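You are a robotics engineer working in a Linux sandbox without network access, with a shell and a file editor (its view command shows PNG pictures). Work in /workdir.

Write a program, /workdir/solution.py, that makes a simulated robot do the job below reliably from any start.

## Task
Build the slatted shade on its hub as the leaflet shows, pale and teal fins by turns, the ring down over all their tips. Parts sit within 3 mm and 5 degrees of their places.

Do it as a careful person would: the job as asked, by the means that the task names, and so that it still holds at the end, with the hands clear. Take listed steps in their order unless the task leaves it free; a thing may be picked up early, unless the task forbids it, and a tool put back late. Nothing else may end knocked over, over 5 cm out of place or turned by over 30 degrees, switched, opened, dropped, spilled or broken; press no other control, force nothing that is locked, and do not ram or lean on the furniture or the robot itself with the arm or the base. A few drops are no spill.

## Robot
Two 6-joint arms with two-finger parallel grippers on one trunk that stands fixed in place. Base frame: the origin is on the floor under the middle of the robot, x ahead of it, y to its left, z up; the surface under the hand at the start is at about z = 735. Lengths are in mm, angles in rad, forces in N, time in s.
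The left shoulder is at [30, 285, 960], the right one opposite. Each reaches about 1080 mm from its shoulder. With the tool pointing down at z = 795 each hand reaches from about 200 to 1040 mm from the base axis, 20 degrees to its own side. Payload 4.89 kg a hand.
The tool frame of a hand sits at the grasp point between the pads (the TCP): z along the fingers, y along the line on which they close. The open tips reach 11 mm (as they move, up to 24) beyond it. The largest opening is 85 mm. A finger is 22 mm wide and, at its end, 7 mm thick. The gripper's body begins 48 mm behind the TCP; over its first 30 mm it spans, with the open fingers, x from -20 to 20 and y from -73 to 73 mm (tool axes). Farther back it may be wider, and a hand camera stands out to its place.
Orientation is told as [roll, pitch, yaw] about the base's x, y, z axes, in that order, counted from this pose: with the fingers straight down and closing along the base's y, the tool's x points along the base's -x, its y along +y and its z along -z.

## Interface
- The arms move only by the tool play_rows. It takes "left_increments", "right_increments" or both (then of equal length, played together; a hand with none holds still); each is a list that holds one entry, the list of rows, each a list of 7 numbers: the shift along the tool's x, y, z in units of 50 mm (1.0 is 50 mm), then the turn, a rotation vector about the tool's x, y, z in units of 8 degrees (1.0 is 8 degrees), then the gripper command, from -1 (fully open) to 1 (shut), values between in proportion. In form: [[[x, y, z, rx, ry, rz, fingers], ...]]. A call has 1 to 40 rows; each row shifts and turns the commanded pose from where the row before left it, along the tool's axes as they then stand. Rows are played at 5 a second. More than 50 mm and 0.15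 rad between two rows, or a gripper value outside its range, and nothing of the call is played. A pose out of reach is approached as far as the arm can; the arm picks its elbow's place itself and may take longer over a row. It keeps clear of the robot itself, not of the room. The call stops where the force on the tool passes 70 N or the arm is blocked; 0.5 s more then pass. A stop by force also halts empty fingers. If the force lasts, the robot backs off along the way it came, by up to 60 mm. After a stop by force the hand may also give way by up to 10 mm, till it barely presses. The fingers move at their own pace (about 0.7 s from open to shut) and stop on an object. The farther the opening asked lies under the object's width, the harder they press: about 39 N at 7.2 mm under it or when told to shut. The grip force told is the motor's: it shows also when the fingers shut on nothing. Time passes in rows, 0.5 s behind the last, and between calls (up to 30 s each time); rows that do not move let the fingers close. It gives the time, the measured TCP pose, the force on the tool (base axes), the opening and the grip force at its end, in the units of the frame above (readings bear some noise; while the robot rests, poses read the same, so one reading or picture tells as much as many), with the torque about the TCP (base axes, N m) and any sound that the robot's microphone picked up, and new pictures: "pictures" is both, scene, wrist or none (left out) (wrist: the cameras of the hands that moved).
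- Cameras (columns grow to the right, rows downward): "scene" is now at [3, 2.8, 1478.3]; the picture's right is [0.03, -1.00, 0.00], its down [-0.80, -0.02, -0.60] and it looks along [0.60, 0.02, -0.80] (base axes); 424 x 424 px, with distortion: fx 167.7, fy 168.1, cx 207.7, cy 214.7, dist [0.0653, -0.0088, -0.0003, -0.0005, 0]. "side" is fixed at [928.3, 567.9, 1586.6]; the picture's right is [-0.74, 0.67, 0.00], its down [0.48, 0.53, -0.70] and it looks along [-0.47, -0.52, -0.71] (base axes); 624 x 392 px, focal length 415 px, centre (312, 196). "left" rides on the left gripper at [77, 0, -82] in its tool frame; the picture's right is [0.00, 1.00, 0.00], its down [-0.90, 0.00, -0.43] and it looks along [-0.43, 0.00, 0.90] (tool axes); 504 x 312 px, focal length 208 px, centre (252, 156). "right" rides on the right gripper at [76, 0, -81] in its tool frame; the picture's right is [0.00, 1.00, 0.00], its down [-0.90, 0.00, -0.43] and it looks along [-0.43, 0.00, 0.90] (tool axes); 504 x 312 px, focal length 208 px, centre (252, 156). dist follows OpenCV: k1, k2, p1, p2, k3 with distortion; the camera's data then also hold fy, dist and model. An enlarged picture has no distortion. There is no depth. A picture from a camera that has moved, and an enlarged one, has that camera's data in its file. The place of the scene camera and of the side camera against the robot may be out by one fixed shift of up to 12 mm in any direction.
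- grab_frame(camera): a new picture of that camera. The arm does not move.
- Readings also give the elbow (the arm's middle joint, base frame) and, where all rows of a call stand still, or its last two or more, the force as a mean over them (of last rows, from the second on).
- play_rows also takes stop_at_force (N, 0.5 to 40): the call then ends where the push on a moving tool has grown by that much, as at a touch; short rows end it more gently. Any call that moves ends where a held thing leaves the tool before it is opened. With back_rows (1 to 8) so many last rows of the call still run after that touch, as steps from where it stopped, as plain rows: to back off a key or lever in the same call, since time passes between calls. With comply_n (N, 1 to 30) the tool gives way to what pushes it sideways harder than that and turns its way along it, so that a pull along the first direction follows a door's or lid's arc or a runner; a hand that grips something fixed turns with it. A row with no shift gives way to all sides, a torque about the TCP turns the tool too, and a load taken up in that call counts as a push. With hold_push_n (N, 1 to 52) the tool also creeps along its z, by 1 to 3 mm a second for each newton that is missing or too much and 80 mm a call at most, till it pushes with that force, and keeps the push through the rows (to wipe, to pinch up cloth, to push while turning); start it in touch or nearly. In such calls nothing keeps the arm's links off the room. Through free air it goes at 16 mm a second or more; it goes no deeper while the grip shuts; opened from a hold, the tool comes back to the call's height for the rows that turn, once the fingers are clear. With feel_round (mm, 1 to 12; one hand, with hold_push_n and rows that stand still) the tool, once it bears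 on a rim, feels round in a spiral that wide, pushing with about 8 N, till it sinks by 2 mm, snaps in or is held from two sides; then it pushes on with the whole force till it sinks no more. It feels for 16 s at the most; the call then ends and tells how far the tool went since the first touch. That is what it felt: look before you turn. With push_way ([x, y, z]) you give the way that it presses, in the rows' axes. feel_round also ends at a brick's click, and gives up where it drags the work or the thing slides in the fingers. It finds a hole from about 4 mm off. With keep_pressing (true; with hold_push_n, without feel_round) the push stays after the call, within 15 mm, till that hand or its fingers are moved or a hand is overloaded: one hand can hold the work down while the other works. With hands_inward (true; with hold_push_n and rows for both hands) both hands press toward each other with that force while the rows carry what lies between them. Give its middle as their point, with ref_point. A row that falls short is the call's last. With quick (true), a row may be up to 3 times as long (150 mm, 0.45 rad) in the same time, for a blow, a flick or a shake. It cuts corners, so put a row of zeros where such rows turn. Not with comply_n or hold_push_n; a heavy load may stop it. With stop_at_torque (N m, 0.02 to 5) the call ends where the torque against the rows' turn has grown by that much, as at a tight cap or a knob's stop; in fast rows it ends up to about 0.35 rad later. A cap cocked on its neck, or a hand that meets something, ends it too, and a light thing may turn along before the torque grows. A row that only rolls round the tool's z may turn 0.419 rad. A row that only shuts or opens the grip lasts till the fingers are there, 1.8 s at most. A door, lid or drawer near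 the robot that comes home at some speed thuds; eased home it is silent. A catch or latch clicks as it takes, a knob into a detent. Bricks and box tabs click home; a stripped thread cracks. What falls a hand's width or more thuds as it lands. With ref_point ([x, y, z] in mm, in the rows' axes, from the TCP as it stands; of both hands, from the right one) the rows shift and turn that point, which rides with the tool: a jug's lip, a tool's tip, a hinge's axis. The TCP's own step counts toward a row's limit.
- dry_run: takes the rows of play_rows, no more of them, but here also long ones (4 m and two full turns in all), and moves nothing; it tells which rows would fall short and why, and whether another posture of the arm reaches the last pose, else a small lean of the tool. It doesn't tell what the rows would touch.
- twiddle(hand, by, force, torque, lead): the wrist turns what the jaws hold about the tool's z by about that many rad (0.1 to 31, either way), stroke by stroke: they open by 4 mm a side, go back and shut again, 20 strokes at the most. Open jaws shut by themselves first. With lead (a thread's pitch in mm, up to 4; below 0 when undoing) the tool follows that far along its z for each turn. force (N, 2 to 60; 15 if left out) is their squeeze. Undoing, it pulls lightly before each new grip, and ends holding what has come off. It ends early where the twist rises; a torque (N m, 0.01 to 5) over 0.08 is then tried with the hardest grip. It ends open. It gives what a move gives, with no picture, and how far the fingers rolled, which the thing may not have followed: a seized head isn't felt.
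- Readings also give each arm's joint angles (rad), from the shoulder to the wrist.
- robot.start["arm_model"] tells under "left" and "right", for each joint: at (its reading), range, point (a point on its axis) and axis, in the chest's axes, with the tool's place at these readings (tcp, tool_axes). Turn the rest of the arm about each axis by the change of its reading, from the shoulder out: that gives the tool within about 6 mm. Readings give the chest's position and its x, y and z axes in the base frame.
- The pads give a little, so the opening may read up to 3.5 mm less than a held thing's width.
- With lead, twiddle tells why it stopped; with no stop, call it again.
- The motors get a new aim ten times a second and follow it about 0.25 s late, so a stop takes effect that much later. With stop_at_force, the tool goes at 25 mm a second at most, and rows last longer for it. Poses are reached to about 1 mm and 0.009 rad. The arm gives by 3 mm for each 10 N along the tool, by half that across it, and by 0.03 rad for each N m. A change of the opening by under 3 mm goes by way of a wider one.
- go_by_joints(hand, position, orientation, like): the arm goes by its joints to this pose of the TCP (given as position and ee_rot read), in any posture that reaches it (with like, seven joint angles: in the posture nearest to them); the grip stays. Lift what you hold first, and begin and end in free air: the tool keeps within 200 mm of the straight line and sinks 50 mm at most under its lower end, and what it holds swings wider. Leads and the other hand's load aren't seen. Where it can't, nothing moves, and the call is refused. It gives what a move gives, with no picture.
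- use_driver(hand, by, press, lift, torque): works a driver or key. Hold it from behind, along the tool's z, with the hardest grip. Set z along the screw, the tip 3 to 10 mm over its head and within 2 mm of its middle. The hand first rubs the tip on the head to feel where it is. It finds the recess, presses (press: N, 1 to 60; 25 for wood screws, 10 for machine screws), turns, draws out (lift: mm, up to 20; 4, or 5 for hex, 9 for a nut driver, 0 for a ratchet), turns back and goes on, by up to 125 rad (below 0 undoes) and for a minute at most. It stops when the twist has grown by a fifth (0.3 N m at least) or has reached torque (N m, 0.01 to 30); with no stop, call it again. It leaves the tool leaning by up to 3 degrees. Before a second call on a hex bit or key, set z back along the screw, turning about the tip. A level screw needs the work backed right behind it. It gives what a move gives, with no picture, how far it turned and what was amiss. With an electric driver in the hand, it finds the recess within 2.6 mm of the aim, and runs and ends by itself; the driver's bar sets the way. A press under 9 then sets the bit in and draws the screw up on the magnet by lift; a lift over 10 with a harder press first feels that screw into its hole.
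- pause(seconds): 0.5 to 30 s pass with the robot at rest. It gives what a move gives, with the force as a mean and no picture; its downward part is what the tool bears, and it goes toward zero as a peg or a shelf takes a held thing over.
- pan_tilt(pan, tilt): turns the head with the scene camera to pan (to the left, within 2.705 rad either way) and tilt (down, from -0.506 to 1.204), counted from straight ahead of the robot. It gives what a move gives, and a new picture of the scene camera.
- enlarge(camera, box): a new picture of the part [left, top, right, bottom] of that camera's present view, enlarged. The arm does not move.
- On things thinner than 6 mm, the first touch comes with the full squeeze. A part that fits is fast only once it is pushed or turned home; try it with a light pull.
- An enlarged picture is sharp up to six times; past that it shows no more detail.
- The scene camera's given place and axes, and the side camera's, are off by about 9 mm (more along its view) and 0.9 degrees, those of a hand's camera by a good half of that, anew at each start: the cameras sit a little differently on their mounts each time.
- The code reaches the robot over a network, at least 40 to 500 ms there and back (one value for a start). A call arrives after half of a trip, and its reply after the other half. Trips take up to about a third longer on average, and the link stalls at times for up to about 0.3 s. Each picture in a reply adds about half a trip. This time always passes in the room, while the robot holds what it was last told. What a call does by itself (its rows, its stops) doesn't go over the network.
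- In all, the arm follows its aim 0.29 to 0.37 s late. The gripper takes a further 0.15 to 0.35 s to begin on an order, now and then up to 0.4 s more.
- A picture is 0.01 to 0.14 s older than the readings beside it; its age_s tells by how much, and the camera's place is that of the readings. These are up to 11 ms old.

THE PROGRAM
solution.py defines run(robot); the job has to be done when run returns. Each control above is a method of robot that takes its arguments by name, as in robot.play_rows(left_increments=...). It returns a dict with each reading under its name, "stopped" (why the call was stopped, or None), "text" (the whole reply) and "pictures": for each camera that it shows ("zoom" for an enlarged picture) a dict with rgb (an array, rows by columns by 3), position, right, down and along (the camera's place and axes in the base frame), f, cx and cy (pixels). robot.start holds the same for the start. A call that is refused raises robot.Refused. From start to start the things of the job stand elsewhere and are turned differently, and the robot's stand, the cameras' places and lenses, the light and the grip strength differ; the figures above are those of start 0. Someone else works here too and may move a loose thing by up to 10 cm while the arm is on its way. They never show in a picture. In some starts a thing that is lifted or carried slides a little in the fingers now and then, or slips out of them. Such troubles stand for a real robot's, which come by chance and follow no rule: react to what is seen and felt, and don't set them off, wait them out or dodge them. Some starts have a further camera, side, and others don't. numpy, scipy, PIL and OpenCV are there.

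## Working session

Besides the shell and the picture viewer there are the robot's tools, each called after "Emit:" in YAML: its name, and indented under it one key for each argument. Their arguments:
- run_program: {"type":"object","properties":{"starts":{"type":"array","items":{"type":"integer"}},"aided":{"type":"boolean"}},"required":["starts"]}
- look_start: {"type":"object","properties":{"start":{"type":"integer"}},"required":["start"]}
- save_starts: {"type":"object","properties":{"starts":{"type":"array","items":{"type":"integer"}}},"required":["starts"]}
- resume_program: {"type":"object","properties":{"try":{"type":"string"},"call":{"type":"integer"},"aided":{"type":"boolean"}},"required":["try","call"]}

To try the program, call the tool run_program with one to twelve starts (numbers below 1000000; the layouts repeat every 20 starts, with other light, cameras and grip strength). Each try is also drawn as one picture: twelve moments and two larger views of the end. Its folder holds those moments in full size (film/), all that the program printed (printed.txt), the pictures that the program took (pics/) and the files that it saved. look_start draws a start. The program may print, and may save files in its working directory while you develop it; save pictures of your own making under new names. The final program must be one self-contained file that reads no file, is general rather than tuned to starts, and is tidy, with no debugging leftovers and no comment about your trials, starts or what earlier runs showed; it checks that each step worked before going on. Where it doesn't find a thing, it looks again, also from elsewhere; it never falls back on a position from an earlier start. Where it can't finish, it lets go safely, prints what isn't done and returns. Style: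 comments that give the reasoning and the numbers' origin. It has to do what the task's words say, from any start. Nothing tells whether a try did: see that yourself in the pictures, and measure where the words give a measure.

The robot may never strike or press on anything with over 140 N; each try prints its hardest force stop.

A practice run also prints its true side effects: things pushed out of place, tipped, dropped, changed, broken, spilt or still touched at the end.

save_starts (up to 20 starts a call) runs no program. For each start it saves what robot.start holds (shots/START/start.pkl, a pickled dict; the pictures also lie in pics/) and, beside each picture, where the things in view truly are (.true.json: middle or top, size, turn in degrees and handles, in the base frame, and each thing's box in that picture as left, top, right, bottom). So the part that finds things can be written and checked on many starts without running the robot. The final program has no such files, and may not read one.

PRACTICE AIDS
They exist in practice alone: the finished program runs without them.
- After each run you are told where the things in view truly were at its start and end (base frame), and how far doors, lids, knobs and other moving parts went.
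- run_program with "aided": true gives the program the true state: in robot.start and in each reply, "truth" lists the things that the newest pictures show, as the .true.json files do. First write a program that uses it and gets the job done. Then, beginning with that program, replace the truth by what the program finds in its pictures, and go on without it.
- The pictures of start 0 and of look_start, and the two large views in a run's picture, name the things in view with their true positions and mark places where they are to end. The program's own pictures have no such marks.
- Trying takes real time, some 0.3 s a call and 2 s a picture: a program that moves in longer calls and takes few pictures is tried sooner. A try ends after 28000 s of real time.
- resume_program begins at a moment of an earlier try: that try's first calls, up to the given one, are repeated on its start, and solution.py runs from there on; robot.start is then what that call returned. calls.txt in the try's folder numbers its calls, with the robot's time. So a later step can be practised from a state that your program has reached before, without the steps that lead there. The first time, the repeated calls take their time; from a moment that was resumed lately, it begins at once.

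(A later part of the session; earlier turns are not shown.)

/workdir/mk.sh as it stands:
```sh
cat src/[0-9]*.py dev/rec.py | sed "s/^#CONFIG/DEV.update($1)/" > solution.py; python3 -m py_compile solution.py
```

```bash
cd /workdir && cat src/35_locate.py src/40_robot.py dev/rec.py dev/common.py
```

```text
def locate(part, views, place, span, likely, hiders):
    """Finds a part in views from several sides, however it lies within `span` of a place.

    One view proposes poses; each is moved along that view's line of sight till the others
    agree, for its height is unknown, and is then fitted to all. Gives the pose, or None.
    """
    shape = part.shape

    def fitted(pose):
        centred = Group([(shape, shift(*-np.array(part.middle)))])
        pose, share = fit(centred, views, pose @ shift(*part.middle), FREE, (8, 5, 3, 2, 1.5), hiders)
        return pose @ shift(*-np.array(part.middle)), share

    depths = [view.nearest(hiders) for view in views]
    fits = [fitted(pose) for pose in likely]
    for lies in part.lies:
        if max([share for _, share in fits], default=0) > 0.7:
            break
        for view in views:
            step = 2.3 * view.depth(place) / view.f
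            for pose in search(shape, [view], [shift(*place) @ lie for lie in lies], (span, span), step, hiders, 6):
                sight = unit(view.pose[:3, 3] - carry(pose, part.middle))
                offsets = np.arange(-20, 150, 1.5)[:, None] * sight
                scores = sum(v.edge_scores(shape, pose, offsets, depth) for v, depth in zip(views, depths))
                fits.append(fitted(shift(*offsets[scores.argmax()]) @ pose))
    fits.sort(key=lambda entry: -entry[1])
    log('  located',[(carry(p,part.middle).round(),round(tilt_of(p)),round(s,2)) for p,s in fits[:3]])
    return fits[0][0] if fits[0][1] > SURE else None


# ---------------------------------------------------------------- arms and cameras

def posture(hand, tool):
    """The arm's heading, the wrist's roll (both in degrees) and the forearm's end from the shoulder.

    Sizes from the arm's model: the shoulder turns about (60, 420) at a height of 960, the wrist
    lies 242 behind the TCP and 133.5 inside the arm's plane, and its last link is 100 long.
    """
    x, y, z = carry(tool, (0, 0, -242)) - (60, 420 * SIDE[hand], 960)
    heading = np.arctan2(y, x) + SIDE[hand] * np.arcsin(min(133.5 / np.hypot(x, y), 1))
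    ahead = np.array([np.cos(heading), np.sin(heading), 0])
    link = unit(np.cross(tool[:3, 2], np.cross((0, 0, 1), ahead)))
    roll = np.arctan2(link @ tool[:3, 1], -link @ tool[:3, 0])
    return np.degrees(heading), np.degrees(roll), ahead * (ahead @ (x, y, 0)) + (0, 0, z) - 100 * link


def ease(hand, tool):
    """How far the arm stays from its limits, in mm and up to 60; a degree of roll counts as 3.

    Upper arm and forearm span 817 and the wrist rolls 175 degrees each way. The right forearm
    has the room's wall beside it, and both have the table and what stands on it below them.
    """
    _, roll, end = posture(hand, tool)
    sideways = (100 if hand == "right" else 250) - SIDE[hand] * end[1]
    return min(805 - np.linalg.norm(end), 3 * (170 - abs(roll)), sideways, end[2] + 20, 60)


def comfort(hand, tool):
    """Ease, and at equal ease the pose that needs the least turning."""
    return ease(hand, tool) - 0.1 * gap(tool, shift(*tool[:3, 3]) @ DOWN)[1]


class Body:
    """The robot's hands and cameras, with what it last read and was last told."""

    def __init__(self, robot):
        self.robot, self.reply = robot, robot.start
        self.aim = {hand: self.tool(hand) for hand in HANDS}
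        self.asked = {hand: OPEN for hand in HANDS}
        self.load = {hand: 0.0 for hand in HANDS}       # the width of what a hand is carrying
        self.lens = {name: robot.start["pictures"][name] for name in HANDS + ("scene",)}
        self.mount = {hand: inv(self.tool(hand)) @ camera_pose(self.lens[hand]) for hand in HANDS}
        self.fix = {name: np.eye(4) for name in self.lens}

    def tool(self, hand):
        roll, pitch, yaw = np.degrees(self.reply[hand + "_ee_rot"])
        return tool_at(self.reply[hand + "_position"], yaw, pitch, roll)

    def opening(self, hand):
        return self.reply[hand + "_width"]

    def force(self, hand):
        return np.array(self.reply[hand + "_contact_force"])

    def emptied(self):
        return any(self.opening(hand) < width / 2 for hand, width in self.load.items() if width)

    def angles(self, hand, pose):
        """Roll, pitch and yaw, the yaw counted so that the wrist never winds past its stop."""
        roll, pitch, yaw = Rotation.from_matrix((pose @ DOWN)[:3, :3]).as_euler("xyz", degrees=True)
        heading, wrist, _ = posture(hand, pose)
        return np.array([roll, pitch, heading - wrist + wrap(yaw - heading + wrist)])

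    def rows(self, hand, goals, step):
        """Rows from the present aim through the goals: at most `step` mm and 7 degrees each."""
        rows, here = [], self.aim[hand]
        for goal in goals:
            a, b = (np.r_[pose[:3, 3], self.angles(hand, pose)] for pose in (here, goal))
            count = np.ceil(max(np.linalg.norm(b[:3] - a[:3]) / step, np.abs(b[3:] - a[3:]).sum() / 7, 1))
            for x, y, z, roll, pitch, yaw in np.linspace(a, b, int(count) + 1)[1:]:
                there = tool_at((x, y, z), yaw, pitch, roll)
                six = untwist(inv(here) @ there)
                rows.append([*(six[:3] / 50), *(np.degrees(six[3:]) / 8), 1 - 2 * self.asked[hand] / OPEN])
                here = there
        return [[float(value) for value in row] for row in rows]

    def play(self, hand, *goals, step=40.0, rest=1, **options):
        """Moves through the goals and rests for some rows; gives why it stopped, or None."""
        rows = self.rows(hand, goals + goals[-1:] * rest, step)
        for first in range(0, len(rows), 40):
            self.reply = self.robot.play_rows(**{hand + "_increments": [rows[first:first + 40]]}, **options)
            if self.reply["stopped"] or self.emptied():
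                break
        # Rows count on from the last aim, not from the reached pose, unless the call broke off.
        distance, angle = gap(self.tool(hand), goals[-1])
        on_aim = not self.reply["stopped"] and distance < 4 and angle < 2
        self.aim[hand] = goals[-1] if on_aim else self.tool(hand)
        left_the_tool = "left the tool" in (self.reply["stopped"] or "")
        if any(self.load.values()) and (left_the_tool or self.emptied()):
            raise Slipped
        if left_the_tool:       # late word of a slip that the opening had already shown
            return self.play(hand, *goals, step=step, rest=rest, **options)
        return self.reply["stopped"]

    def move(self, hand, *goals, step=40.0):
        """A move through free air, which has to arrive."""
        for _ in range(2):
            stopped = self.play(hand, *goals, step=step, rest=2)
            if stopped:
                raise Trouble(f"the {hand} hand was stopped: {stopped}")
            distance, angle = gap(self.tool(hand), goals[-1])
            if distance < 4 and angle < 2:
                return
            goals = goals[-1:]
        raise Trouble(f"the {hand} hand fell {distance:.0f} mm short")

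    def travel(self, hand, goal, height):
        """Up to `height` if lower, across, and down to the goal."""
        here = self.aim[hand]
        up, over = (shift(z=max(0, height - pose[2, 3])) @ pose for pose in (here, goal))
        self.move(hand, up, over, goal)

    def settle(self, hand, goal, point=(0, 0, 0), within=0.4):
        """Creeps till a point that rides with the tool is right in x and y.

        The arm lands up to 1 mm and half a degree beside its aim, but reads true.
        """
        for _ in range(6):
            error = carry(goal, point) - carry(self.tool(hand), point)
            if np.abs(error[:2]).max() < within:
                break
            self.play(hand, shift(*(0.8 * error[:2])) @ self.aim[hand], rest=0)

    def fingers(self, hand, opening):
        self.asked[hand] = opening
        self.play(hand, self.aim[hand], rest=1)

    def watching(self, hand, target, distance, yaw=0.0, pitch=0.0, roll=0.0, aside=0.0):
        """The tool pose at which the hand's camera has the target that far ahead and aside.

        If the arm cannot get there, the pose swings about the target, toward the robot.
        """
        home = np.degrees(np.arctan2(200 * SIDE[hand] - target[1], -target[0]))
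        for swing in range(0, 45, 4):
            tool = lean(swing, home) @ tool_at((0, 0, 0), yaw, pitch, roll)
            spot = carry(tool @ self.mount[hand] @ self.fix[hand], (aside, 0, distance))
            tool = shift(*(target - spot)) @ tool
            if ease(hand, tool) > 0:
                break
        return tool

    def look(self, camera, target, radius):
        """An enlarged view of a ball of that radius round the target.

        A hand's camera is placed by the tool's reading, not by the picture's own data, so
        that what it sees and where the hand goes are counted in the very same frame.
        """
        lens = self.lens[camera]
        pose = self.tool(camera) @ self.mount[camera] if camera in HANDS else camera_pose(lens)
        local = carry(inv(pose @ self.fix[camera]), target)
        size = np.array(lens["rgb"].shape[1::-1])
        spot = lens["f"] * local[:2] / local[2] + (lens["cx"], lens["cy"])
        high = 2 * radius * lens["f"] * np.linalg.norm(local) / local[2] ** 2
        half = size / 2 * np.clip(high / size[1], 1 / 6, 1)
        spot = np.clip(spot, half, size - half)
        corners = [int(round(value)) for value in (*(spot - half), *(spot + half))]
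        picture = self.robot.enlarge(camera=camera, box=corners)["pictures"]["zoom"]
        pieces = [p for hand in HANDS for p in gripper_pieces(self.tool(hand), self.opening(hand))]
        return View(picture, pose, self.fix[camera], pieces)

    def face_table(self):
        """The head looks ahead and down at the middle of the arms' reach."""
        self.reply = self.robot.pan_tilt(pan=0.0, tilt=0.9)
        self.lens["scene"] = self.reply["pictures"]["scene"]


# ---- dev harness: records all replies, injects drops
import pickle as _pk, time as _tm, traceback as _tb, copy as _cp
_LOG=open('log.txt','w')
def log(*a): _LOG.write(' '.join(str(x) for x in a)+'\n'); _LOG.flush()
np.set_printoptions(suppress=True,precision=2,linewidth=200,legacy='1.25')
DEV=dict(drop=0,skip=False)
#CONFIG
class _Rec:
    def __init__(s,r):
        s._r=r; s.start=r.start; s.Refused=r.Refused; s._f=open('rec.pkl','wb'); _pk.dump(r.start,s._f); s.n=0
        s.fuse=None; s.rng=np.random.default_rng(int(abs(sum(r.start['left_position']))*10)+DEV.get('seed',0)); s.seen=None
    def __getattr__(s,name):
        def call(**k):
            if name=='play_rows' and s.fuse is not None:
                for h in HANDS:
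                    if JOB.body.load[h] and h+'_increments' in k:
                        rows=k[h+'_increments'][0]; moving=sum(any(abs(v)>1e-6 for v in r[:6]) for r in rows)
                        if s.fuse<moving:
                            rows+=[[0.]*6+[1.] for _ in range(max(0,min(40,s.fuse+8)-len(rows)))]
                            for r in rows[s.fuse:s.fuse+4]: r[6]=max(-1,1-2*(JOB.body.load[h]+8)/OPEN)
                            log('INJECT drop in row',s.fuse,'of',len(rows),'from',JOB.body.tool(h)[:3,3]); s.fuse=None
                        else: s.fuse-=moving
            out=getattr(s._r,name)(**k); s.n+=1; _pk.dump((name,k,out),s._f); s._f.flush()
            if out.get('stopped') and 'as much as was asked' not in out['stopped']: log('   [%d] stopped: %s'%(s.n,out['stopped']))
            for l in out['text'].split('\n'):
                if 'heard' in l: log('   [%d] %s'%(s.n,l))
            return out
        return call
def _state(job):
    return _cp.deepcopy(dict(scene={k:v for k,v in vars(job.scene).items() if k!='body'},undone=job.undone,body={k:v for k,v in vars(job.body).items() if k not in('robot','reply')}))
_put=Job.put
def _put2(self,part,seats,take):
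    _pk.dump(_state(self),open('state_%04d.pkl'%REC.n,'wb'))
    if REC.rng.random()<DEV['drop']: REC.fuse=int(REC.rng.integers(4,DEV.get('late',60)))
    try: _put(self,part,seats,take)
    except Trouble as e:
        if not DEV['skip']: raise
        log('SKIP',e); self.let_go()
    REC.fuse=None
Job.put=_put2
_survey=Scene.survey
def _survey2(self,part,place,span,likely):
    st=_state(JOB); pose=_survey(self,part,place,span,likely)
    _pk.dump(dict(st,part=part.name,place=place,span=span,likely=likely,pose=pose,call=REC.n),open('survey_%04d.pkl'%REC.n,'wb')); return pose
Scene.survey=_survey2
def run(robot):
    global REC,JOB
    REC=_Rec(robot); t=_tm.time()
    try:
        JOB=Job(REC); JOB.build()
    except Exception: log(_tb.format_exc()); print('EXC')
    log('real time',_tm.time()-t,'cpu',_tm.process_time())
import sys,glob,pickle,time
exec(''.join(open(f).read() for f in sorted(glob.glob('/workdir/src/[1-5]*.py'))))
np.set_printoptions(suppress=True,precision=2,linewidth=200,legacy='1.25')
QUIET=[False]
def log(*a):
    if not QUIET[0]: print(*a)
class REC: n=0
def recs(d):
    f=open(d+'/rec.pkl','rb'); out=[('start',{},pickle.load(f))]
    while True:
        try: out.append(pickle.load(f))
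        except EOFError: return out
def toolof(r,h):
    a=np.degrees(r[h+'_ee_rot']); return tool_at(r[h+'_position'],a[2],a[1],a[0])
def fakejob(start=1):
    class R: pass
    R.start=pickle.load(open('/workdir/shots/%d/start.pkl'%start,'rb')); return Job(R)
```

```bash
cd /workdir && sed -n 1,300p src/50_job.py
```

```text
# ---------------------------------------------------------------- the job

SURE = 0.55         # share of an outline on edges that confirms a fit; chance gives about 0.25
OVER = 960.0        # TCP height at which empty fingers clear the standing fins by 40 mm
CARRY = 1060.0      # the same for the foot of a held fin
UPRIGHT = turn(roll=90)     # a plane whose x and y are the base's x and z
# Distance, yaw, pitch, roll and offset aside: turns tell the camera's place from the hub's, leans
# and distances tell its angle from its place, and offsets tell its twist from the hub's.
CALIBRATION_STANCES = ((320, 0, 25, 0, 0), (300, 0, 15, 0, 110), (290, 80, 5, 0, 0), (240, 80, 25, 0, 0),
                       (300, 0, -12, 0, 0), (300, 0, 15, 0, -110), (290, -80, 5, 0, 0), (380, -80, 15, 0, 0))
# Where to try a part after each measuring: at first just where it should fit, later round that too.
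NUDGES = (((0, 0), (0, 0)),) * 3 + (((0, 0), (0, 1), (0, -1), (1, 0), (-1, 0)),) * 4


def other(hand):
    return HANDS[1 - HANDS.index(hand)]


def hand_for(place):
    return "left" if place[1] > 0 else "right"


def in_rack(index):
    return shift(y=(index - 1.5) * RACK_PITCH)


def in_hub(slot):
    return turn(yaw=45 * slot) @ shift(x=HUB_SLOT[0])


class Scene:
    """What stands where, and the looking that finds it out."""

    def __init__(self, body):
        self.body = body
        self.table = TABLE
        self.hub = None
        self.loose = {}                             # name of the liner or ring: its pose on the table
        self.racks = {}                             # hand: pose of its rack
        self.stock = {hand: {} for hand in HANDS}   # hand: {place in the rack: colour}
        self.railed = None                          # the hand whose board bears the ring's rails
        self.liner_on = False
        self.slots = set()                          # those of the hub that hold a fin

    # ------------------------------------------------------------ the known things' shapes

    def hiders(self, but_rack=None):
        """The pieces of the tall things."""
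        fins = [self.hub @ in_hub(slot) for slot in self.slots]
        fins += [self.racks[hand] @ in_rack(i) for hand in self.racks if hand != but_rack
                 for i in self.stock[hand]]
        pieces = [piece for pose in fins for piece in placed(STANDING_FIN, pose)]
        liner = self.hub if self.liner_on else self.loose.get("liner")
        return pieces + ([] if liner is None else placed(LINER, liner))

    def ground(self):
        pieces = self.hiders() + ([] if self.hub is None else placed(Hub, self.hub))
        for hand, rack in self.racks.items():
            pieces += [carry(rack, piece) for piece in board_pieces(hand == self.railed)]
        return Ground(self.table, pieces + (placed(RING, self.loose["ring"]) if "ring" in self.loose else []))

    def bare_hub(self):
        return Hub([slot for slot in range(8) if slot not in self.slots])

    def shade(self):
        return Group([(self.bare_hub(), np.eye(4))] + [(STANDING_FIN, in_hub(slot)) for slot in self.slots]
                     + [(LINER, np.eye(4))] * self.liner_on)

    def rack_shape(self, hand):
        return Group([(STANDING_FIN, in_rack(i)) for i in self.stock[hand] or range(4)])

    # ------------------------------------------------------------ ways of looking

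    def park(self, *hands):
        """High at its own side, a hand is out of the head's sight lines and the other hand's way."""
        for hand in hands:
            goal = tool_at((500, 340 * SIDE[hand], 1180))
            if max(gap(self.body.aim[hand], goal)) > 3:
                self.body.travel(hand, goal, CARRY)

    def view_from(self, hand, target, distance, radius, *stance):
        """Takes the open hand to a stance, farther off if it would come near something, and looks."""
        body, ground = self.body, self.ground()
        for farther in range(0, 200, 20):
            goal = body.watching(hand, target, distance + farther, *stance)
            if ground.room(hand_pieces(goal, OPEN)) > 20:
                break
        body.asked[hand] = OPEN
        body.travel(hand, goal, OVER)
        return body.look(hand, target, radius)

    def guesses(self, shape, starts, sides, freedom, hiders):
        """Rough poses of a shape anywhere on these sides of the table (0: its middle).

        The head looks first; if those poses prove wrong, a hand looks from high up.
        """
        for yaw in (None, 0, 60):
            found = []
            for side in sides:
                self.park(*HANDS)
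                middle = np.array([640, 270 * side, self.table])
                if yaw is None:
                    view = self.body.look("scene", middle + (0, 0, 40), 320)
                else:
                    view = self.view_from(hand_for(middle), middle, 560, 400, yaw * SIDE[hand_for(middle)], 15)
                there = [shift(*middle) @ start for start in starts]
                found += [fit(shape, [view], pose, freedom, hiders=hiders)
                          for pose in search(shape, [view], there, (300, 280), 3.5, hiders, 5)]
            found.sort(key=lambda entry: -entry[1])
            log('guesses',type(shape).__name__,[(p[:3,3].round(),round(yaw_of(p)),round(s,2)) for p,s in found[:4]])
            for pose, _ in found[:2]:
                self.park(*HANDS)
                yield pose

    # ------------------------------------------------------------ hub and calibration

    def calibrate(self, hand, hub):
        """Finds the hand camera's true place on the gripper, and the hub; None if the views disagree.

        Only the true place makes the hub stand still as the hand turns and leans over it.
        """
        body, shape, matches = self.body, Hub(), []
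        body.fix[hand] = np.eye(4)
        values = np.zeros(10)       # the camera's six, then the hub's shift and turn

        def unpack(v):
            return twist(v[:6]), shift(*v[6:9]) @ hub @ turn(yaw=v[9])

        def errors(v):
            fix, pose = unpack(v)
            pixels = np.concatenate([m.errors(pose, m.view.given @ fix) for m in matches]) / 0.5
            expected = (6, 6, 10, 0.01, 0.01, 0.01, 50, 50, 2, 20)      # the errors as told
            return np.r_[np.sign(pixels) * np.sqrt(np.log1p(pixels ** 2)), v / expected]

        for distance, *stance in CALIBRATION_STANCES:
            pose = unpack(values)[1]
            view = self.view_from(hand, pose[:3, 3], distance, 95 if matches else 130, *stance)
            starts = turned(pose, [0] if matches else np.arange(-20, 25, 5))
            seen, share = find(shape, [view], starts, (30, 30) if matches else (60, 60), 2, FREE)
            if share < SURE:
                log('cal fail',hand,seen[:3,3],share)
                return None
            matches.append(Match(view, shape, seen, view.nearest([]), 1.5))
            if len(matches) == 1:
                hub = shift(*seen[:2, 3], self.table + HUB_THICK) @ turn(yaw=yaw_of(seen))
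            values = least_squares(errors, values, x_scale="jac").x
            body.fix[hand] = unpack(values)[0]
        fix, pose = unpack(values)
        worst = max(np.median(np.abs(m.errors(pose, m.view.given @ fix))) * m.mm for m in matches)
        log('calibrated',hand,values[:3],np.degrees(values[3:6]),pose[:3,3],round(yaw_of(pose),2),'worst',round(worst,2))
        return pose if worst < 0.5 else None        # a hub that was moved between views shows here

    def find_hub(self):
        starts = turned(shift(z=HUB_THICK), np.arange(0, 45, 5))
        for hand in HANDS:
            known = [] if self.hub is None else [self.hub]
            for guess in itertools.chain(known, self.guesses(Hub(), starts, [0], FLAT, [])):
                hub = self.calibrate(hand, guess)
                if hub is not None:
                    break
            else:
                raise Trouble("the hub was not found")
            self.hub, self.table = hub, hub[2, 3] - HUB_THICK
            self.park(hand)
        # The head camera's given place is off too; its guesses improve once it agrees on the hub.
        view = self.body.look("scene", self.hub[:3, 3], 160)
        seen, share = find(Hub(), [view], [self.hub], (50, 50), 2, FLAT)
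        if share > SURE:
            self.body.fix["scene"] = inv(view.given) @ shift(*(self.hub - seen)[:3, 3]) @ view.pose

    def check_hub(self, hand, held_pieces=()):
        """Measures the hub anew from where the hand is; False if it had left its place."""
        body = self.body
        view = body.look(hand, self.hub[:3, 3], 105)
        if len(self.slots) < 8:     # empty slots and the rim are crisp: a true fit scores near 1
            pose, share = fit(self.bare_hub(), [view], self.hub, FLAT, hiders=self.hiders() + list(held_pieces))
        else:                       # the fins hide much of each other: it scores about 0.6
            pose, share = fit(self.shade(), [view], self.hub, FLAT)
        log('hub',hand,pose[:3,3],round(yaw_of(pose),2),round(share,2))
        if share > (0.7 if len(self.slots) < 8 else 0.45):
            self.hub = pose
            return True
        for yaw in (0, 60, -60):
            body.travel(hand, body.watching(hand, self.hub[:3, 3], 440, yaw, 10), CARRY)
            view = body.look(hand, self.hub[:3, 3], 260)
            starts = turned(self.hub, np.arange(-180, 180, 5) if self.slots else np.arange(-20, 25, 5))
            pose, share = find(self.shade(), [view], starts, (130, 130), 3, FLAT, count=8)
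            log('HUB MOVED',pose[:3,3],round(yaw_of(pose),2),round(share,2))
            if share > 0.45:
                self.hub = pose
                return False
        raise Trouble("the hub is no longer to be found")

    # ------------------------------------------------------------ racks

    def look_at_rack(self, hand, guess, span):
        """A slanting view from the near inner corner shows each fin's face. Gives it if the rack is there."""
        middle = carry(guess, (10, 0, 60))
        view = self.view_from(hand, middle, 340, 140 + span[1] / 2, yaw_of(guess) + 40 * SIDE[hand], 0)
        pose, share = find(self.rack_shape(hand), [view], turned(guess, (-4, -2, 0, 2, 4)), span, 1.5, FLAT,
                           self.hiders(but_rack=hand), count=3)
        log('rack',hand,pose[:3,3],round(yaw_of(pose),2),round(share,2))
        if share < SURE:
            return None
        self.racks[hand] = pose
        return view

    def find_rack(self, hand):
        starts = turned(shift(z=RACK_TOP), np.arange(-24, 25, 4))
        for guess in self.guesses(self.rack_shape(hand), starts, [SIDE[hand]], FLAT, self.hiders(but_rack=hand)):
            view = self.look_at_rack(hand, guess, (25, 25 + RACK_PITCH))    # the guess may be one fin out
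            if view:
                return view
        raise Trouble(f"the {hand} rack of fins was not found")

    def take_stock(self, hand):
        """Under any light, teal has less red than blue and pale wood more."""
        view = self.find_rack(hand)
        neck = [(np.mean(fin_sides(s)), 0, s * FIN_HIGH) for s in np.linspace(0.6, 0.95, 12)]
        for i in range(4):
            pixels = view.project(carry(self.racks[hand] @ in_rack(i), neck))
            red, _, blue = np.median(view.colour(pixels[None])[0], axis=0)
            self.stock[hand][i] = "teal" if red < 0.85 * blue else "pale"
        log('stock',hand,self.stock[hand])

    def fin_in_rack(self, hand, index):
        if not self.look_at_rack(hand, self.racks[hand], (6, 6)):
            log('RACK MOVED')
            self.find_rack(hand)
        return self.racks[hand] @ in_rack(index)

    # ------------------------------------------------------------ loose parts, however they lie

    def survey(self, part, place, span, likely):
        """Looks from three sides for a part within `span` of a place. Gives its pose, or None."""
        hand, hiders = hand_for(place), self.hiders()
        self.park(other(hand))
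        place = np.array([place[0], place[1], self.table + BOARD_THICK / 2])
        views = [self.view_from(hand, place + (0, 0, 25), 280 + 0.7 * span, 80 + 0.7 * span, yaw, pitch)
                 for yaw, pitch in ((70 * SIDE[hand], 0), (0, 20), (-70 * SIDE[hand], 0))]
        log('survey',part.name,place,span,'call',REC.n)
        return locate(part, views, place, span, likely, hiders)

    def seek(self, part, near=None, span=0, likely=()):
        """Finds a loose part: round the place where it should be, else anywhere on the table."""
        self.loose.pop(part.name, None)
        rough = self.guesses(part.shape, [shift(z=BOARD_THICK) @ pose for pose in part.lies[0]], [1, -1],
                             RESTING, self.hiders())
        places = ((carry(guess, part.middle), 50) for guess in rough)
        for place, reach in itertools.chain([] if near is None else [(near, span)], places):
            pose = self.survey(part, place, reach, likely)
            if pose is not None:
                return pose
        raise Trouble(f"the {part.name} was not found")


class Job:
    """The handling."""

    def __init__(self, robot):
        self.body = Body(robot)
        self.scene = Scene(self.body)
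        self.fin, self.liner, self.ring = fin_part(), liner_part(), ring_part()
        self.undone = ["liner"] + ["pale fin"] * 4 + ["teal fin"] * 4 + ["ring"]

    # ------------------------------------------------------------ choosing a grip

    def best_seat(self, hand, held, seats):
        """Of a part's equal seats on the hub, the one that the arm reaches best, and how well."""
        rated = [(comfort(hand, shift(z=180) @ self.scene.hub @ seat @ inv(held)), seat) for seat in seats]
        return max(rated, key=lambda entry: entry[0])

    def meetings(self, part, hand, held, seats):
        """Ways for the other hand to take the part over by a final grip: rating, part's pose, grip.

        The two hands lean toward each other alike, beside the shade and away from the wall.
        """
        taker, giving, found = other(hand), inv(held), []
        place = shift(self.scene.hub[0, 3], self.scene.hub[1, 3] + 170, CARRY - 40)
        for twin, grip in itertools.product(part.twins, [grip for grip in part.grips if grip.final]):
            taking, a = twin @ grip.pose, giving[:3, 2]
            b = taking[:3, 2]
            if abs(a @ b) > 0.7:
                continue
            down, across = unit(a + b), unit(b - a) * SIDE[hand]
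            axes = np.c_[giving[:3, :3], taking[:3, :3], across]
            if apart(hand_pieces(giving, 60), hand_pieces(taking, grip.width + 26), axes) < 5:
                continue
            level = np.eye(4)
            level[:3, :3] = np.cross(down, across), across, -down
            seat = self.best_seat(taker, inv(grip.pose), seats)[0] + 20
            for swing in (0, -25, 25):
                pose = place @ turn(yaw=swing) @ level @ shift(*-np.array(part.middle))
                rating = min(comfort(hand, pose @ giving), comfort(taker, pose @ taking), seat) - abs(swing) / 5
                found.append((rating, pose, twin, grip))
        return found

    def plan_grip(self, part, pose, seats):
        """The best grip that has room, on a part as it lies: hand, tool pose, part's pose, grip, opening."""
        ground, options = self.scene.ground(), []
```

```bash
cd /workdir && sed -n 300,620p src/50_job.py
```

```text
        ground, options = self.scene.ground(), []
        for twin, (rank, grip) in itertools.product(part.twins, enumerate(part.grips)):
            tool = pose @ twin @ grip.pose
            slant = 180 - tilt_of(tool)
            for margin in (16, 8) if slant < 55 else ():
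                # The tips swing forward as they close, so the open and the closed hand both need room.
                def room(back, opening=grip.width + margin):
                    there = tool @ shift(z=-back)
                    return ground.room(hand_pieces(there, opening) + hand_pieces(there, grip.width))
                back = max(0.4 - room(0), 0) / -tool[2, 2]
                if back < grip.spare and min(room(back), room(45)) > 0:
                    merit = 100 * grip.final + margin - slant / 2 - 15 * back / grip.spare
                    merit -= np.linalg.norm(carry(grip.pose, (0, 0, 15)) - part.middle) / 3
                    there = tool @ shift(z=-back)
                    options += [(merit + comfort(hand, there) / 3 + 5 * (hand == hand_for(there[:3, 3])),
                                 hand, there, pose @ twin, grip, grip.width + margin)
                                for hand in HANDS if min(ease(hand, there), ease(hand, shift(z=150) @ there)) > 0]
                    break
        log('options',len(options))
        for _, hand, tool, frame, grip, opening in sorted(options, key=lambda entry: -entry[0]):
            held = inv(tool) @ frame
            if grip.final:
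                onward = self.best_seat(hand, held, seats)[0] + 18
            else:
                onward = max([entry[0] for entry in self.meetings(part, hand, held, seats)], default=-1)
            if onward > 0:
                log('plan',hand,tool[:3,3],self.body.angles(hand,tool),'final',grip.final,'w',round(grip.width,1),round(opening,1),'room',ground.room(hand_pieces(tool,grip.width)),onward)
                return hand, tool, frame, grip, opening
        raise Trouble(f"the {part.name} lies where no grip has room")

    # ------------------------------------------------------------ taking

    def close_on(self, hand, tool, width):
        """From behind the tool pose: goes there gently and shuts. True if it holds that width."""
        body = self.body
        start, opening = body.aim[hand], body.asked[hand]
        touched = body.play(hand, tool, step=5, stop_at_force=5)
        log('   at grip',(body.tool(hand)-tool)[:3,3],touched is not None)
        if not touched or gap(body.tool(hand), tool)[0] < 4:
            if touched:
                body.move(hand, body.aim[hand] @ shift(z=-2), step=5)
            else:
                body.settle(hand, tool, within=0.8)
            body.fingers(hand, 0)
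            log('gripped',body.opening(hand),body.reply[hand+'_gripper_force'],body.force(hand),'t',body.reply['time'],'call',REC.n)
            if abs(body.opening(hand) - width) < 3.5:
                body.load[hand] = width
                return True
            body.fingers(hand, opening)
        log('TAKE failed')
        body.move(hand, start, step=15)
        return False

    def pick(self, part, pose, hand, tool, width, opening, trust):
        """Takes a part, unless a last look shows it gone. `trust` skips that look."""
        body, scene = self.body, self.scene
        scene.park(other(hand))
        body.asked[hand] = opening
        body.travel(hand, tool @ shift(z=-50), OVER)
        if not trust:
            view = body.look(hand, carry(pose, part.middle), 85)
            if not stands_at(STANDING_FIN if part is self.fin else part.shape, view, pose, []):
                return False
        return self.close_on(hand, tool, width)

    def lift(self, hand, away):
        """Straight up till a tab is out of its slot, then up and away in that direction."""
        up = shift(z=22) @ self.body.aim[hand]
        self.body.move(hand, up, step=8)
        self.body.move(hand, shift(*(60 * unit(np.asarray(away, float))), 70) @ up, step=25)

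    def take_from_rack(self, hand, index):
        grip, last = self.fin.grips[0], None
        for _ in range(5):
            pose = self.scene.fin_in_rack(hand, index)
            trust = last is not None and gap(pose, last)[0] < 2
            if self.pick(self.fin, pose, hand, pose @ grip.pose, grip.width, 26, trust):
                del self.scene.stock[hand][index]
                self.lift(hand, pose[:2, 0])        # toward the belly, away from the table's edge
                return hand, inv(grip.pose)
            last = pose
        raise Trouble("a fin could not be taken from its rack")

    def take_loose(self, part, pose, seats):
        """Takes a part that lies at the pose, and passes it on if that grip will not do for the hub."""
        last = None
        for _ in range(5):
            hand, tool, frame, grip, opening = self.plan_grip(part, pose, seats)
            middle = carry(pose, part.middle)
            trust = last is not None and np.linalg.norm(middle - last) < 2
            if self.pick(part, pose, hand, tool, grip.width, opening, trust):
                outward = (middle - self.scene.hub[:3, 3])[:2]
                self.lift(hand, outward if np.linalg.norm(outward) < 180 else (0, 0))
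                held = inv(tool) @ frame
                return (hand, held) if grip.final else self.hand_over(part, hand, held, seats)
            pose, last = self.scene.seek(part, middle, 120, [pose]), middle
        raise Trouble(f"the {part.name} could not be taken")

    def hand_over(self, part, hand, held, seats):
        body, taker = self.body, other(hand)
        for _ in range(3):
            held = self.inspect(part, hand, held)
            meetings = self.meetings(part, hand, held, seats)
            if not meetings:
                break
            _, pose, twin, grip = max(meetings, key=lambda entry: entry[0])
            log('meet',_,body.angles(hand,pose@inv(held)),body.angles(taker,pose@twin@grip.pose))
            body.travel(hand, pose @ inv(held), CARRY)
            tool = body.tool(hand) @ held @ twin @ grip.pose
            body.asked[taker] = grip.width + 26
            body.travel(taker, tool @ shift(z=-80), CARRY + 40)
            if self.close_on(taker, tool, grip.width):
                body.load[hand] = 0.0
                body.fingers(hand, min(body.opening(hand) + 24, OPEN))
                body.move(hand, body.aim[hand] @ shift(z=-100), step=20)
                self.scene.park(hand)
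                return taker, inv(grip.pose)
            self.scene.park(taker)
        raise Trouble(f"the {part.name} could not be passed from hand to hand")

    # ------------------------------------------------------------ setting down

    def station(self, hand, aside):
        hub = self.scene.hub
        return tool_at((hub[0, 3] + 20, hub[1, 3] + aside * SIDE[hand], CARRY))

    def in_hand(self, part, hand, held, view, freedom):
        """The held part's pose in the tool as a view shows it, or None. It may have slid and turned."""
        tool, shape = self.body.tool(hand), Group([(part.shape, held)])
        starts = [tool @ turn(pitch=pitch) for pitch in np.arange(-24, 25, 3)]
        pose, share = find(shape, [view], starts, (30, 36), 1.3, freedom, plane=tool @ UPRIGHT, count=2)
        log('in hand',hand,untwist(inv(tool)@pose)*(1,1,1,57.3,57.3,57.3),round(share,2),'w',self.body.opening(hand))
        return inv(tool) @ pose @ held if share > SURE else None

    def inspect(self, part, hand, held):
        """The other hand looks at the held part from the side. Gives the part's pose in the tool."""
        body, watcher = self.body, other(hand)
        body.travel(hand, self.station(hand, 170), CARRY)
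        middle = carry(body.tool(hand) @ held, part.middle)
        for yaw, pitch in ((90, -50), (65, -35), (115, -35)):
            view = self.scene.view_from(watcher, middle, 320, 105, yaw * SIDE[hand], pitch)
            seen = self.in_hand(part, hand, held, view, PINCHED)
            if seen is not None:
                self.scene.park(watcher)
                return seen
        raise Trouble(f"the held {part.name} was not recognised")

    def hover(self, part, hand, held, seats):
        """Brings the measured part over its seat, on a hub that was measured just before.

        Gives the part's pose in the tool and that of its seat.
        """
        body, scene = self.body, self.scene
        for _ in range(4):
            if part is self.ring:
                # The ring blocks its own hand's view of the hub, but that hand sees the ring well.
                body.travel(hand, self.station(hand, 280), CARRY)
                body.travel(other(hand), body.watching(other(hand), carry(scene.hub, (0, 0, 70)), 300, 0, 22), OVER)
                still = scene.check_hub(other(hand))
                scene.park(other(hand))
            else:
                held = self.inspect(part, hand, held)
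            seat = self.best_seat(hand, held, seats)[1]
            rise = 60 if part is self.ring else 180     # either way it clears the tips by 30 mm
            body.travel(hand, shift(z=rise) @ scene.hub @ seat @ inv(held), OVER)
            if part is self.ring:
                view = body.look(hand, (body.tool(hand) @ held)[:3, 3], 80)
                seen = self.in_hand(part, hand, held, view, FREE)
                still, held = (False, held) if seen is None else (still, seen)
            else:
                still = scene.check_hub(hand, placed(part.shape, body.tool(hand) @ held))
            if still:
                return held, scene.hub @ seat
        raise Trouble(f"the {part.name} could not be lined up with the hub")

    def lower(self, part, hand, held, place, nudges):
        """Lowers the held part onto its place; True once it bears well below the rim of its joint.

        It may bear early then, for a part slides down in the fingers, never up. Where it
        lands on the rim instead, it is lifted and tried again.
        """
        body = self.body
        goal, hovering = place @ inv(held), body.aim[hand]
        over = shift(z=part.lead + 4) @ goal
        early = body.play(hand, over, step=5, stop_at_force=4)
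        log('LOWER early',(body.tool(hand)-goal)[:3,3]) if early else None
        for nudge in () if early else nudges:
            body.settle(hand, shift(*place[:3, :2] @ nudge) @ over, carry(held, part.nose))
            start = body.aim[hand]
            bore = body.play(hand, shift(z=goal[2, 3] - 6 - body.tool(hand)[2, 3]) @ start,
                             step=2.5, rest=2, stop_at_force=part.press)
            log('  down',carry(body.tool(hand)@held,part.nose)-carry(place,part.nose),round(gap(body.tool(hand),goal)[1],2),'F',body.force(hand),'t',body.reply['time'])
            if (body.tool(hand) - goal)[2, 3] < part.lead - 3.5 and (bore or body.force(hand)[2] > 3):
                return True
            log('LOWER miss')
            body.move(hand, start, step=5)
        body.move(hand, shift(z=25) @ body.aim[hand], step=8)
        body.move(hand, shift(z=(hovering - body.aim[hand])[2, 3]) @ body.aim[hand])
        return False

    def set_down(self, part, hand, held, seats):
        """Sets the held part on the hub, lets go and gives the place."""
        body = self.body
        for nudges in NUDGES:
            held, place = self.hover(part, hand, held, seats)
            if self.lower(part, hand, held, place, nudges):
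                opening, body.load[hand] = body.load[hand] + 15, 0.0
                body.fingers(hand, opening)
                body.move(hand, shift(z=65) @ body.aim[hand], step=15)
                return place
        raise Trouble(f"the {part.name} would not go onto the hub")

    def shows_seated(self, part, hand, place):
        """Whether a slanting look from one side or the other shows the part on its place."""
        scene = self.scene
        yaw = self.body.angles(hand, self.body.aim[hand])[2]
        shape = STANDING_FIN if part is self.fin else part.shape
        for swing in (-55, -110):
            view = scene.view_from(hand, carry(place, part.middle), 290, 85, yaw + swing * np.copysign(1, yaw), 0)
            if stands_at(shape, view, place, [] if part is self.ring else scene.hiders()):
                return True
        return False

    # ------------------------------------------------------------ the steps

    def let_go(self):
        """Opens both hands and draws them back along their fingers."""
        body = self.body
        body.load = {hand: 0.0 for hand in HANDS}
        for hand in HANDS:
            if body.asked[hand] < OPEN:
                body.fingers(hand, min(body.opening(hand) + 15, OPEN))
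                body.move(hand, body.aim[hand] @ shift(z=-60), step=15)
        self.scene.park(*HANDS)

    def put(self, part, seats, take):
        """Takes a part and seats it. If it gets away, it is sought and taken from where it lies."""
        body, scene = self.body, self.scene
        for _ in range(6):
            try:
                hand, held = take()
                place = self.set_down(part, hand, held, seats)
                if self.shows_seated(part, hand, place):
                    return
                near = place[:3, 3]
            except Slipped:
                near = next(body.tool(hand)[:3, 3] for hand in HANDS if body.load[hand])
                log('SLIPPED',near,'t',body.reply['time'],'call',REC.n)
                body.reply = body.robot.pause(seconds=3)    # till it has come to rest
                self.let_go()
            pose = scene.seek(part, near, 220, [scene.hub @ seats[0]])
            middle, tilt = gap(shift(*carry(pose, part.middle)), shift(*carry(scene.hub @ seats[0], part.middle)))[0], tilt_of(pose)
            if middle < 2 and min(tilt, 180 - tilt) < 2.5:
                return

            def take(pose=pose):
                return self.take_loose(part, pose, seats)
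        raise Trouble(f"the {part.name} keeps getting away")

    def put_loose(self, part, seats):
        def take():
            pose = self.scene.loose.pop(part.name)
            return self.take_loose(part, pose, seats)
        self.put(part, seats, take)
        self.undone.remove(part.name)

    def put_fins(self, colour, slots):
        scene, grip = self.scene, self.fin.grips[0]

        def advantage(hand, slot):
            """Each hand takes the slots that it reaches best compared with the other hand."""
            own, others = (self.best_seat(h, inv(grip.pose), [in_hub(slot)])[0] for h in (hand, other(hand)))
            return own - others

        for hand in HANDS:
            for index in [i for i, c in scene.stock[hand].items() if c == colour]:
                slot = max((s for s in slots if s not in scene.slots), key=lambda s: advantage(hand, s))
                log('== fin',hand,index,colour,slot,round(wrap(yaw_of(scene.hub) + 45 * slot)),round(self.best_seat(hand, inv(grip.pose), [in_hub(slot)])[0]),'call',REC.n)
                scene.park(other(hand))
                self.put(self.fin, [in_hub(slot)], lambda: self.take_from_rack(hand, index))
                scene.slots.add(slot)
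                self.undone.remove(f"{colour} fin")

    def build(self):
        scene = self.scene
        scene.park(*HANDS)
        self.body.face_table()
        scene.find_hub()
        for hand in HANDS:
            scene.take_stock(hand)
        for part in (self.ring, self.liner):
            scene.loose[part.name] = scene.seek(part)
        scene.railed = hand_for(scene.loose["ring"][:3, 3])
        self.steps()

    def steps(self):
        scene = self.scene
        log('== liner call',REC.n)
        if "liner" in self.undone:
            self.put_loose(self.liner, turned(np.eye(4), range(0, 360, 15)))
        scene.liner_on = True
        self.put_fins("pale", (0, 2, 4, 6))
        self.put_fins("teal", (1, 3, 5, 7))
        log('== ring call',REC.n)
        self.put_loose(self.ring, turned(shift(z=FIN_HIGH + RING_THICK), range(0, 360, 45)))
        scene.park(*HANDS)


def run(robot):
    Job(robot).build()
```

```bash
cd /workdir && sh mk.sh "" && nproc && free -g && ls runs
```

```text
2
               total        used        free      shared  buff/cache   available
Mem:               3           0           3           0           0           3
Swap:              0           0           0
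001_start0
003_start0
004_start0
005_start0
006_start0
007_start1
007_start18
007_start7
008_start0
009_start1
009_start2
009_start3
009_start4
010_start17
010_start2
010_start3
010_start5
010_start8
010_start9
```

Emit:
run_program:
  starts: [5,8,9,1]

```text
start 5: the program ran to its end; ended at 605 s after 254 calls; force stops 0; side effects: none; picture: runs/011_start5/film.png
truly, at the start (base frame, mm): slotted oak hub middle [674.0, -66.0, 750.0], turned -90.0 degrees; pale fin middle [563.0, 351.0, 821.0], turned 0.0 degrees; teal fin middle [563.0, 287.0, 821.0], turned 0.0 degrees; pale fin middle [563.0, 159.0, 821.0], turned 0.0 degrees; teal fin middle [563.0, 223.0, 821.0], turned 0.0 degrees; pale fin middle [563.0, -337.0, 821.0], turned 0.0 degrees; teal fin middle [563.0, -209.0, 821.0], turned 0.0 degrees; pale fin middle [563.0, -273.0, 821.0], turned 0.0 degrees; teal fin middle [563.0, -401.0, 821.0], turned 0.0 degrees; linen liner middle [750.0, 234.0, 796.0], turned 168.0 degrees; slotted oak ring middle [696.0, -305.0, 760.0], turned -90.0 degrees; ring board middle [636.0, -305.0, 747.0], turned -90.0 degrees; liner board middle [636.0, 255.0, 747.0], turned -90.0 degrees; slatted shade leaflet middle [962.0, 49.0, 868.0], turned -86.0 degrees
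truly, at the end (base frame, mm): slotted oak hub middle [674.0, -66.0, 750.0], turned -90.0 degrees; pale fin middle [674.0, 1.0, 819.0], turned 90.0 degrees; teal fin middle [722.0, -18.0, 819.0], turned 45.0 degrees; pale fin middle [608.0, -66.0, 819.0], turned -180.0 degrees; teal fin middle [627.0, -113.0, 819.0], turned -135.0 degrees; pale fin middle [742.0, -66.0, 819.0], turned 0.0 degrees; teal fin middle [564.0, -209.0, 821.0], turned 0.0 degrees; pale fin middle [674.0, -133.0, 819.0], turned -90.0 degrees; teal fin middle [853.0, -202.0, 765.0], turned 170.0 degrees; linen liner middle [674.0, -66.0, 809.0], turned 162.0 degrees; slotted oak ring middle [697.0, -305.0, 760.0], turned -90.0 degrees; ring board middle [637.0, -305.0, 747.0], turned -90.0 degrees
EXC

start 8: the program ran to its end; ended at 724 s after 295 calls; force stops 0; side effects: none; picture: runs/011_start8/film.png
truly, at the start (base frame, mm): slotted oak hub middle [697.0, -51.0, 750.0], turned 2.0 degrees; pale fin middle [613.0, 351.0, 821.0], turned 0.0 degrees; teal fin middle [613.0, 287.0, 821.0], turned 0.0 degrees; pale fin middle [613.0, 159.0, 821.0], turned 0.0 degrees; teal fin middle [613.0, 223.0, 821.0], turned 0.0 degrees; pale fin middle [613.0, -337.0, 821.0], turned 0.0 degrees; teal fin middle [613.0, -209.0, 821.0], turned 0.0 degrees; pale fin middle [613.0, -273.0, 821.0], turned 0.0 degrees; teal fin middle [613.0, -401.0, 821.0], turned 0.0 degrees; linen liner middle [553.0, 72.0, 787.0], turned -108.0 degrees; slotted oak ring middle [746.0, -305.0, 760.0], turned -90.0 degrees; ring board middle [686.0, -305.0, 747.0], turned -90.0 degrees; liner board middle [686.0, 255.0, 747.0], turned -90.0 degrees
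truly, at the end (base frame, mm): slotted oak hub middle [697.0, -51.0, 750.0], turned 2.0 degrees; pale fin middle [695.0, 16.0, 819.0], turned 92.0 degrees; teal fin middle [652.0, -100.0, 819.0], turned -133.0 degrees; pale fin middle [631.0, -53.0, 819.0], turned -178.0 degrees; teal fin middle [743.0, -2.0, 819.0], turned 47.0 degrees; pale fin middle [700.0, -118.0, 819.0], turned -88.0 degrees; teal fin middle [648.0, -5.0, 819.0], turned 137.0 degrees; pale fin middle [764.0, -48.0, 819.0], turned 2.0 degrees; teal fin middle [747.0, -96.0, 819.0], turned -43.0 degrees; linen liner middle [697.0, -52.0, 809.0], turned -104.0 degrees; slotted oak ring middle [698.0, -51.0, 886.0], turned -88.0 degrees

start 9: the program ran to its end; ended at 735 s after 300 calls; force stops 0; side effects: none; picture: runs/011_start9/film.png
truly, at the start (base frame, mm): slotted oak hub middle [726.0, 23.0, 750.0], turned -96.0 degrees; pale fin middle [663.0, 401.0, 821.0], turned 0.0 degrees; teal fin middle [663.0, 337.0, 821.0], turned 0.0 degrees; pale fin middle [663.0, 209.0, 821.0], turned 0.0 degrees; teal fin middle [663.0, 273.0, 821.0], turned 0.0 degrees; pale fin middle [642.0, -288.0, 821.0], turned -2.0 degrees; teal fin middle [646.0, -160.0, 821.0], turned -2.0 degrees; pale fin middle [644.0, -224.0, 821.0], turned -2.0 degrees; teal fin middle [640.0, -352.0, 821.0], turned -2.0 degrees; linen liner middle [861.0, 341.0, 796.0], turned 96.0 degrees; slotted oak ring middle [776.0, -260.0, 760.0], turned -92.0 degrees; liner board middle [736.0, 305.0, 747.0], turned -90.0 degrees; ring board middle [716.0, -258.0, 747.0], turned -92.0 degrees
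truly, at the end (base frame, mm): slotted oak hub middle [726.0, 23.0, 750.0], turned -96.0 degrees; pale fin middle [674.0, -19.0, 819.0], turned -141.0 degrees; teal fin middle [793.0, 17.0, 819.0], turned -6.0 degrees; pale fin middle [777.0, 66.0, 819.0], turned 39.0 degrees; teal fin middle [732.0, 90.0, 819.0], turned 84.0 degrees; pale fin middle [768.0, -28.0, 819.0], turned -51.0 degrees; teal fin middle [719.0, -43.0, 819.0], turned -96.0 degrees; pale fin middle [683.0, 75.0, 819.0], turned 129.0 degrees; teal fin middle [659.0, 30.0, 819.0], turned 175.0 degrees; linen liner middle [725.0, 23.0, 809.0], turned 95.0 degrees; slotted oak ring middle [726.0, 24.0, 886.0], turned -141.0 degrees

start 1: the program ran to its end; ended at 336 s after 134 calls; force stops 0; side effects: none; picture: runs/011_start1/film.png
truly, at the start (base frame, mm): slotted oak hub middle [580.0, 30.0, 750.0], turned -121.0 degrees; pale fin middle [563.0, 401.0, 821.0], turned 0.0 degrees; teal fin middle [563.0, 337.0, 821.0], turned 0.0 degrees; pale fin middle [563.0, 209.0, 821.0], turned 0.0 degrees; teal fin middle [563.0, 273.0, 821.0], turned 0.0 degrees; pale fin middle [563.0, -287.0, 821.0], turned 0.0 degrees; teal fin middle [563.0, -159.0, 821.0], turned 0.0 degrees; pale fin middle [563.0, -223.0, 821.0], turned 0.0 degrees; teal fin middle [563.0, -351.0, 821.0], turned 0.0 degrees; linen liner middle [806.0, 256.0, 792.0], turned 104.0 degrees; slotted oak ring middle [696.0, -255.0, 760.0], turned -90.0 degrees; ring board middle [636.0, -255.0, 747.0], turned -90.0 degrees; liner board middle [636.0, 305.0, 747.0], turned -90.0 degrees
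truly, at the end (base frame, mm): slotted oak hub middle [580.0, 30.0, 750.0], turned -121.0 degrees; pale fin middle [549.0, 401.0, 773.0], turned -176.0 degrees; teal fin middle [563.0, 337.0, 821.0], turned 0.0 degrees; pale fin middle [515.0, 14.0, 819.0], turned -166.0 degrees; teal fin middle [563.0, 273.0, 821.0], turned 0.0 degrees; pale fin middle [563.0, -287.0, 821.0], turned 0.0 degrees; teal fin middle [563.0, -159.0, 821.0], turned 0.0 degrees; pale fin middle [563.0, -223.0, 821.0], turned 0.0 degrees; teal fin middle [563.0, -351.0, 821.0], turned 0.0 degrees; linen liner middle [581.0, 30.0, 809.0], turned 100.0 degrees; slotted oak ring middle [696.0, -255.0, 760.0], turned -90.0 degrees; liner board middle [636.0, 305.0, 747.0], turned -90.0 degrees
EXC
```

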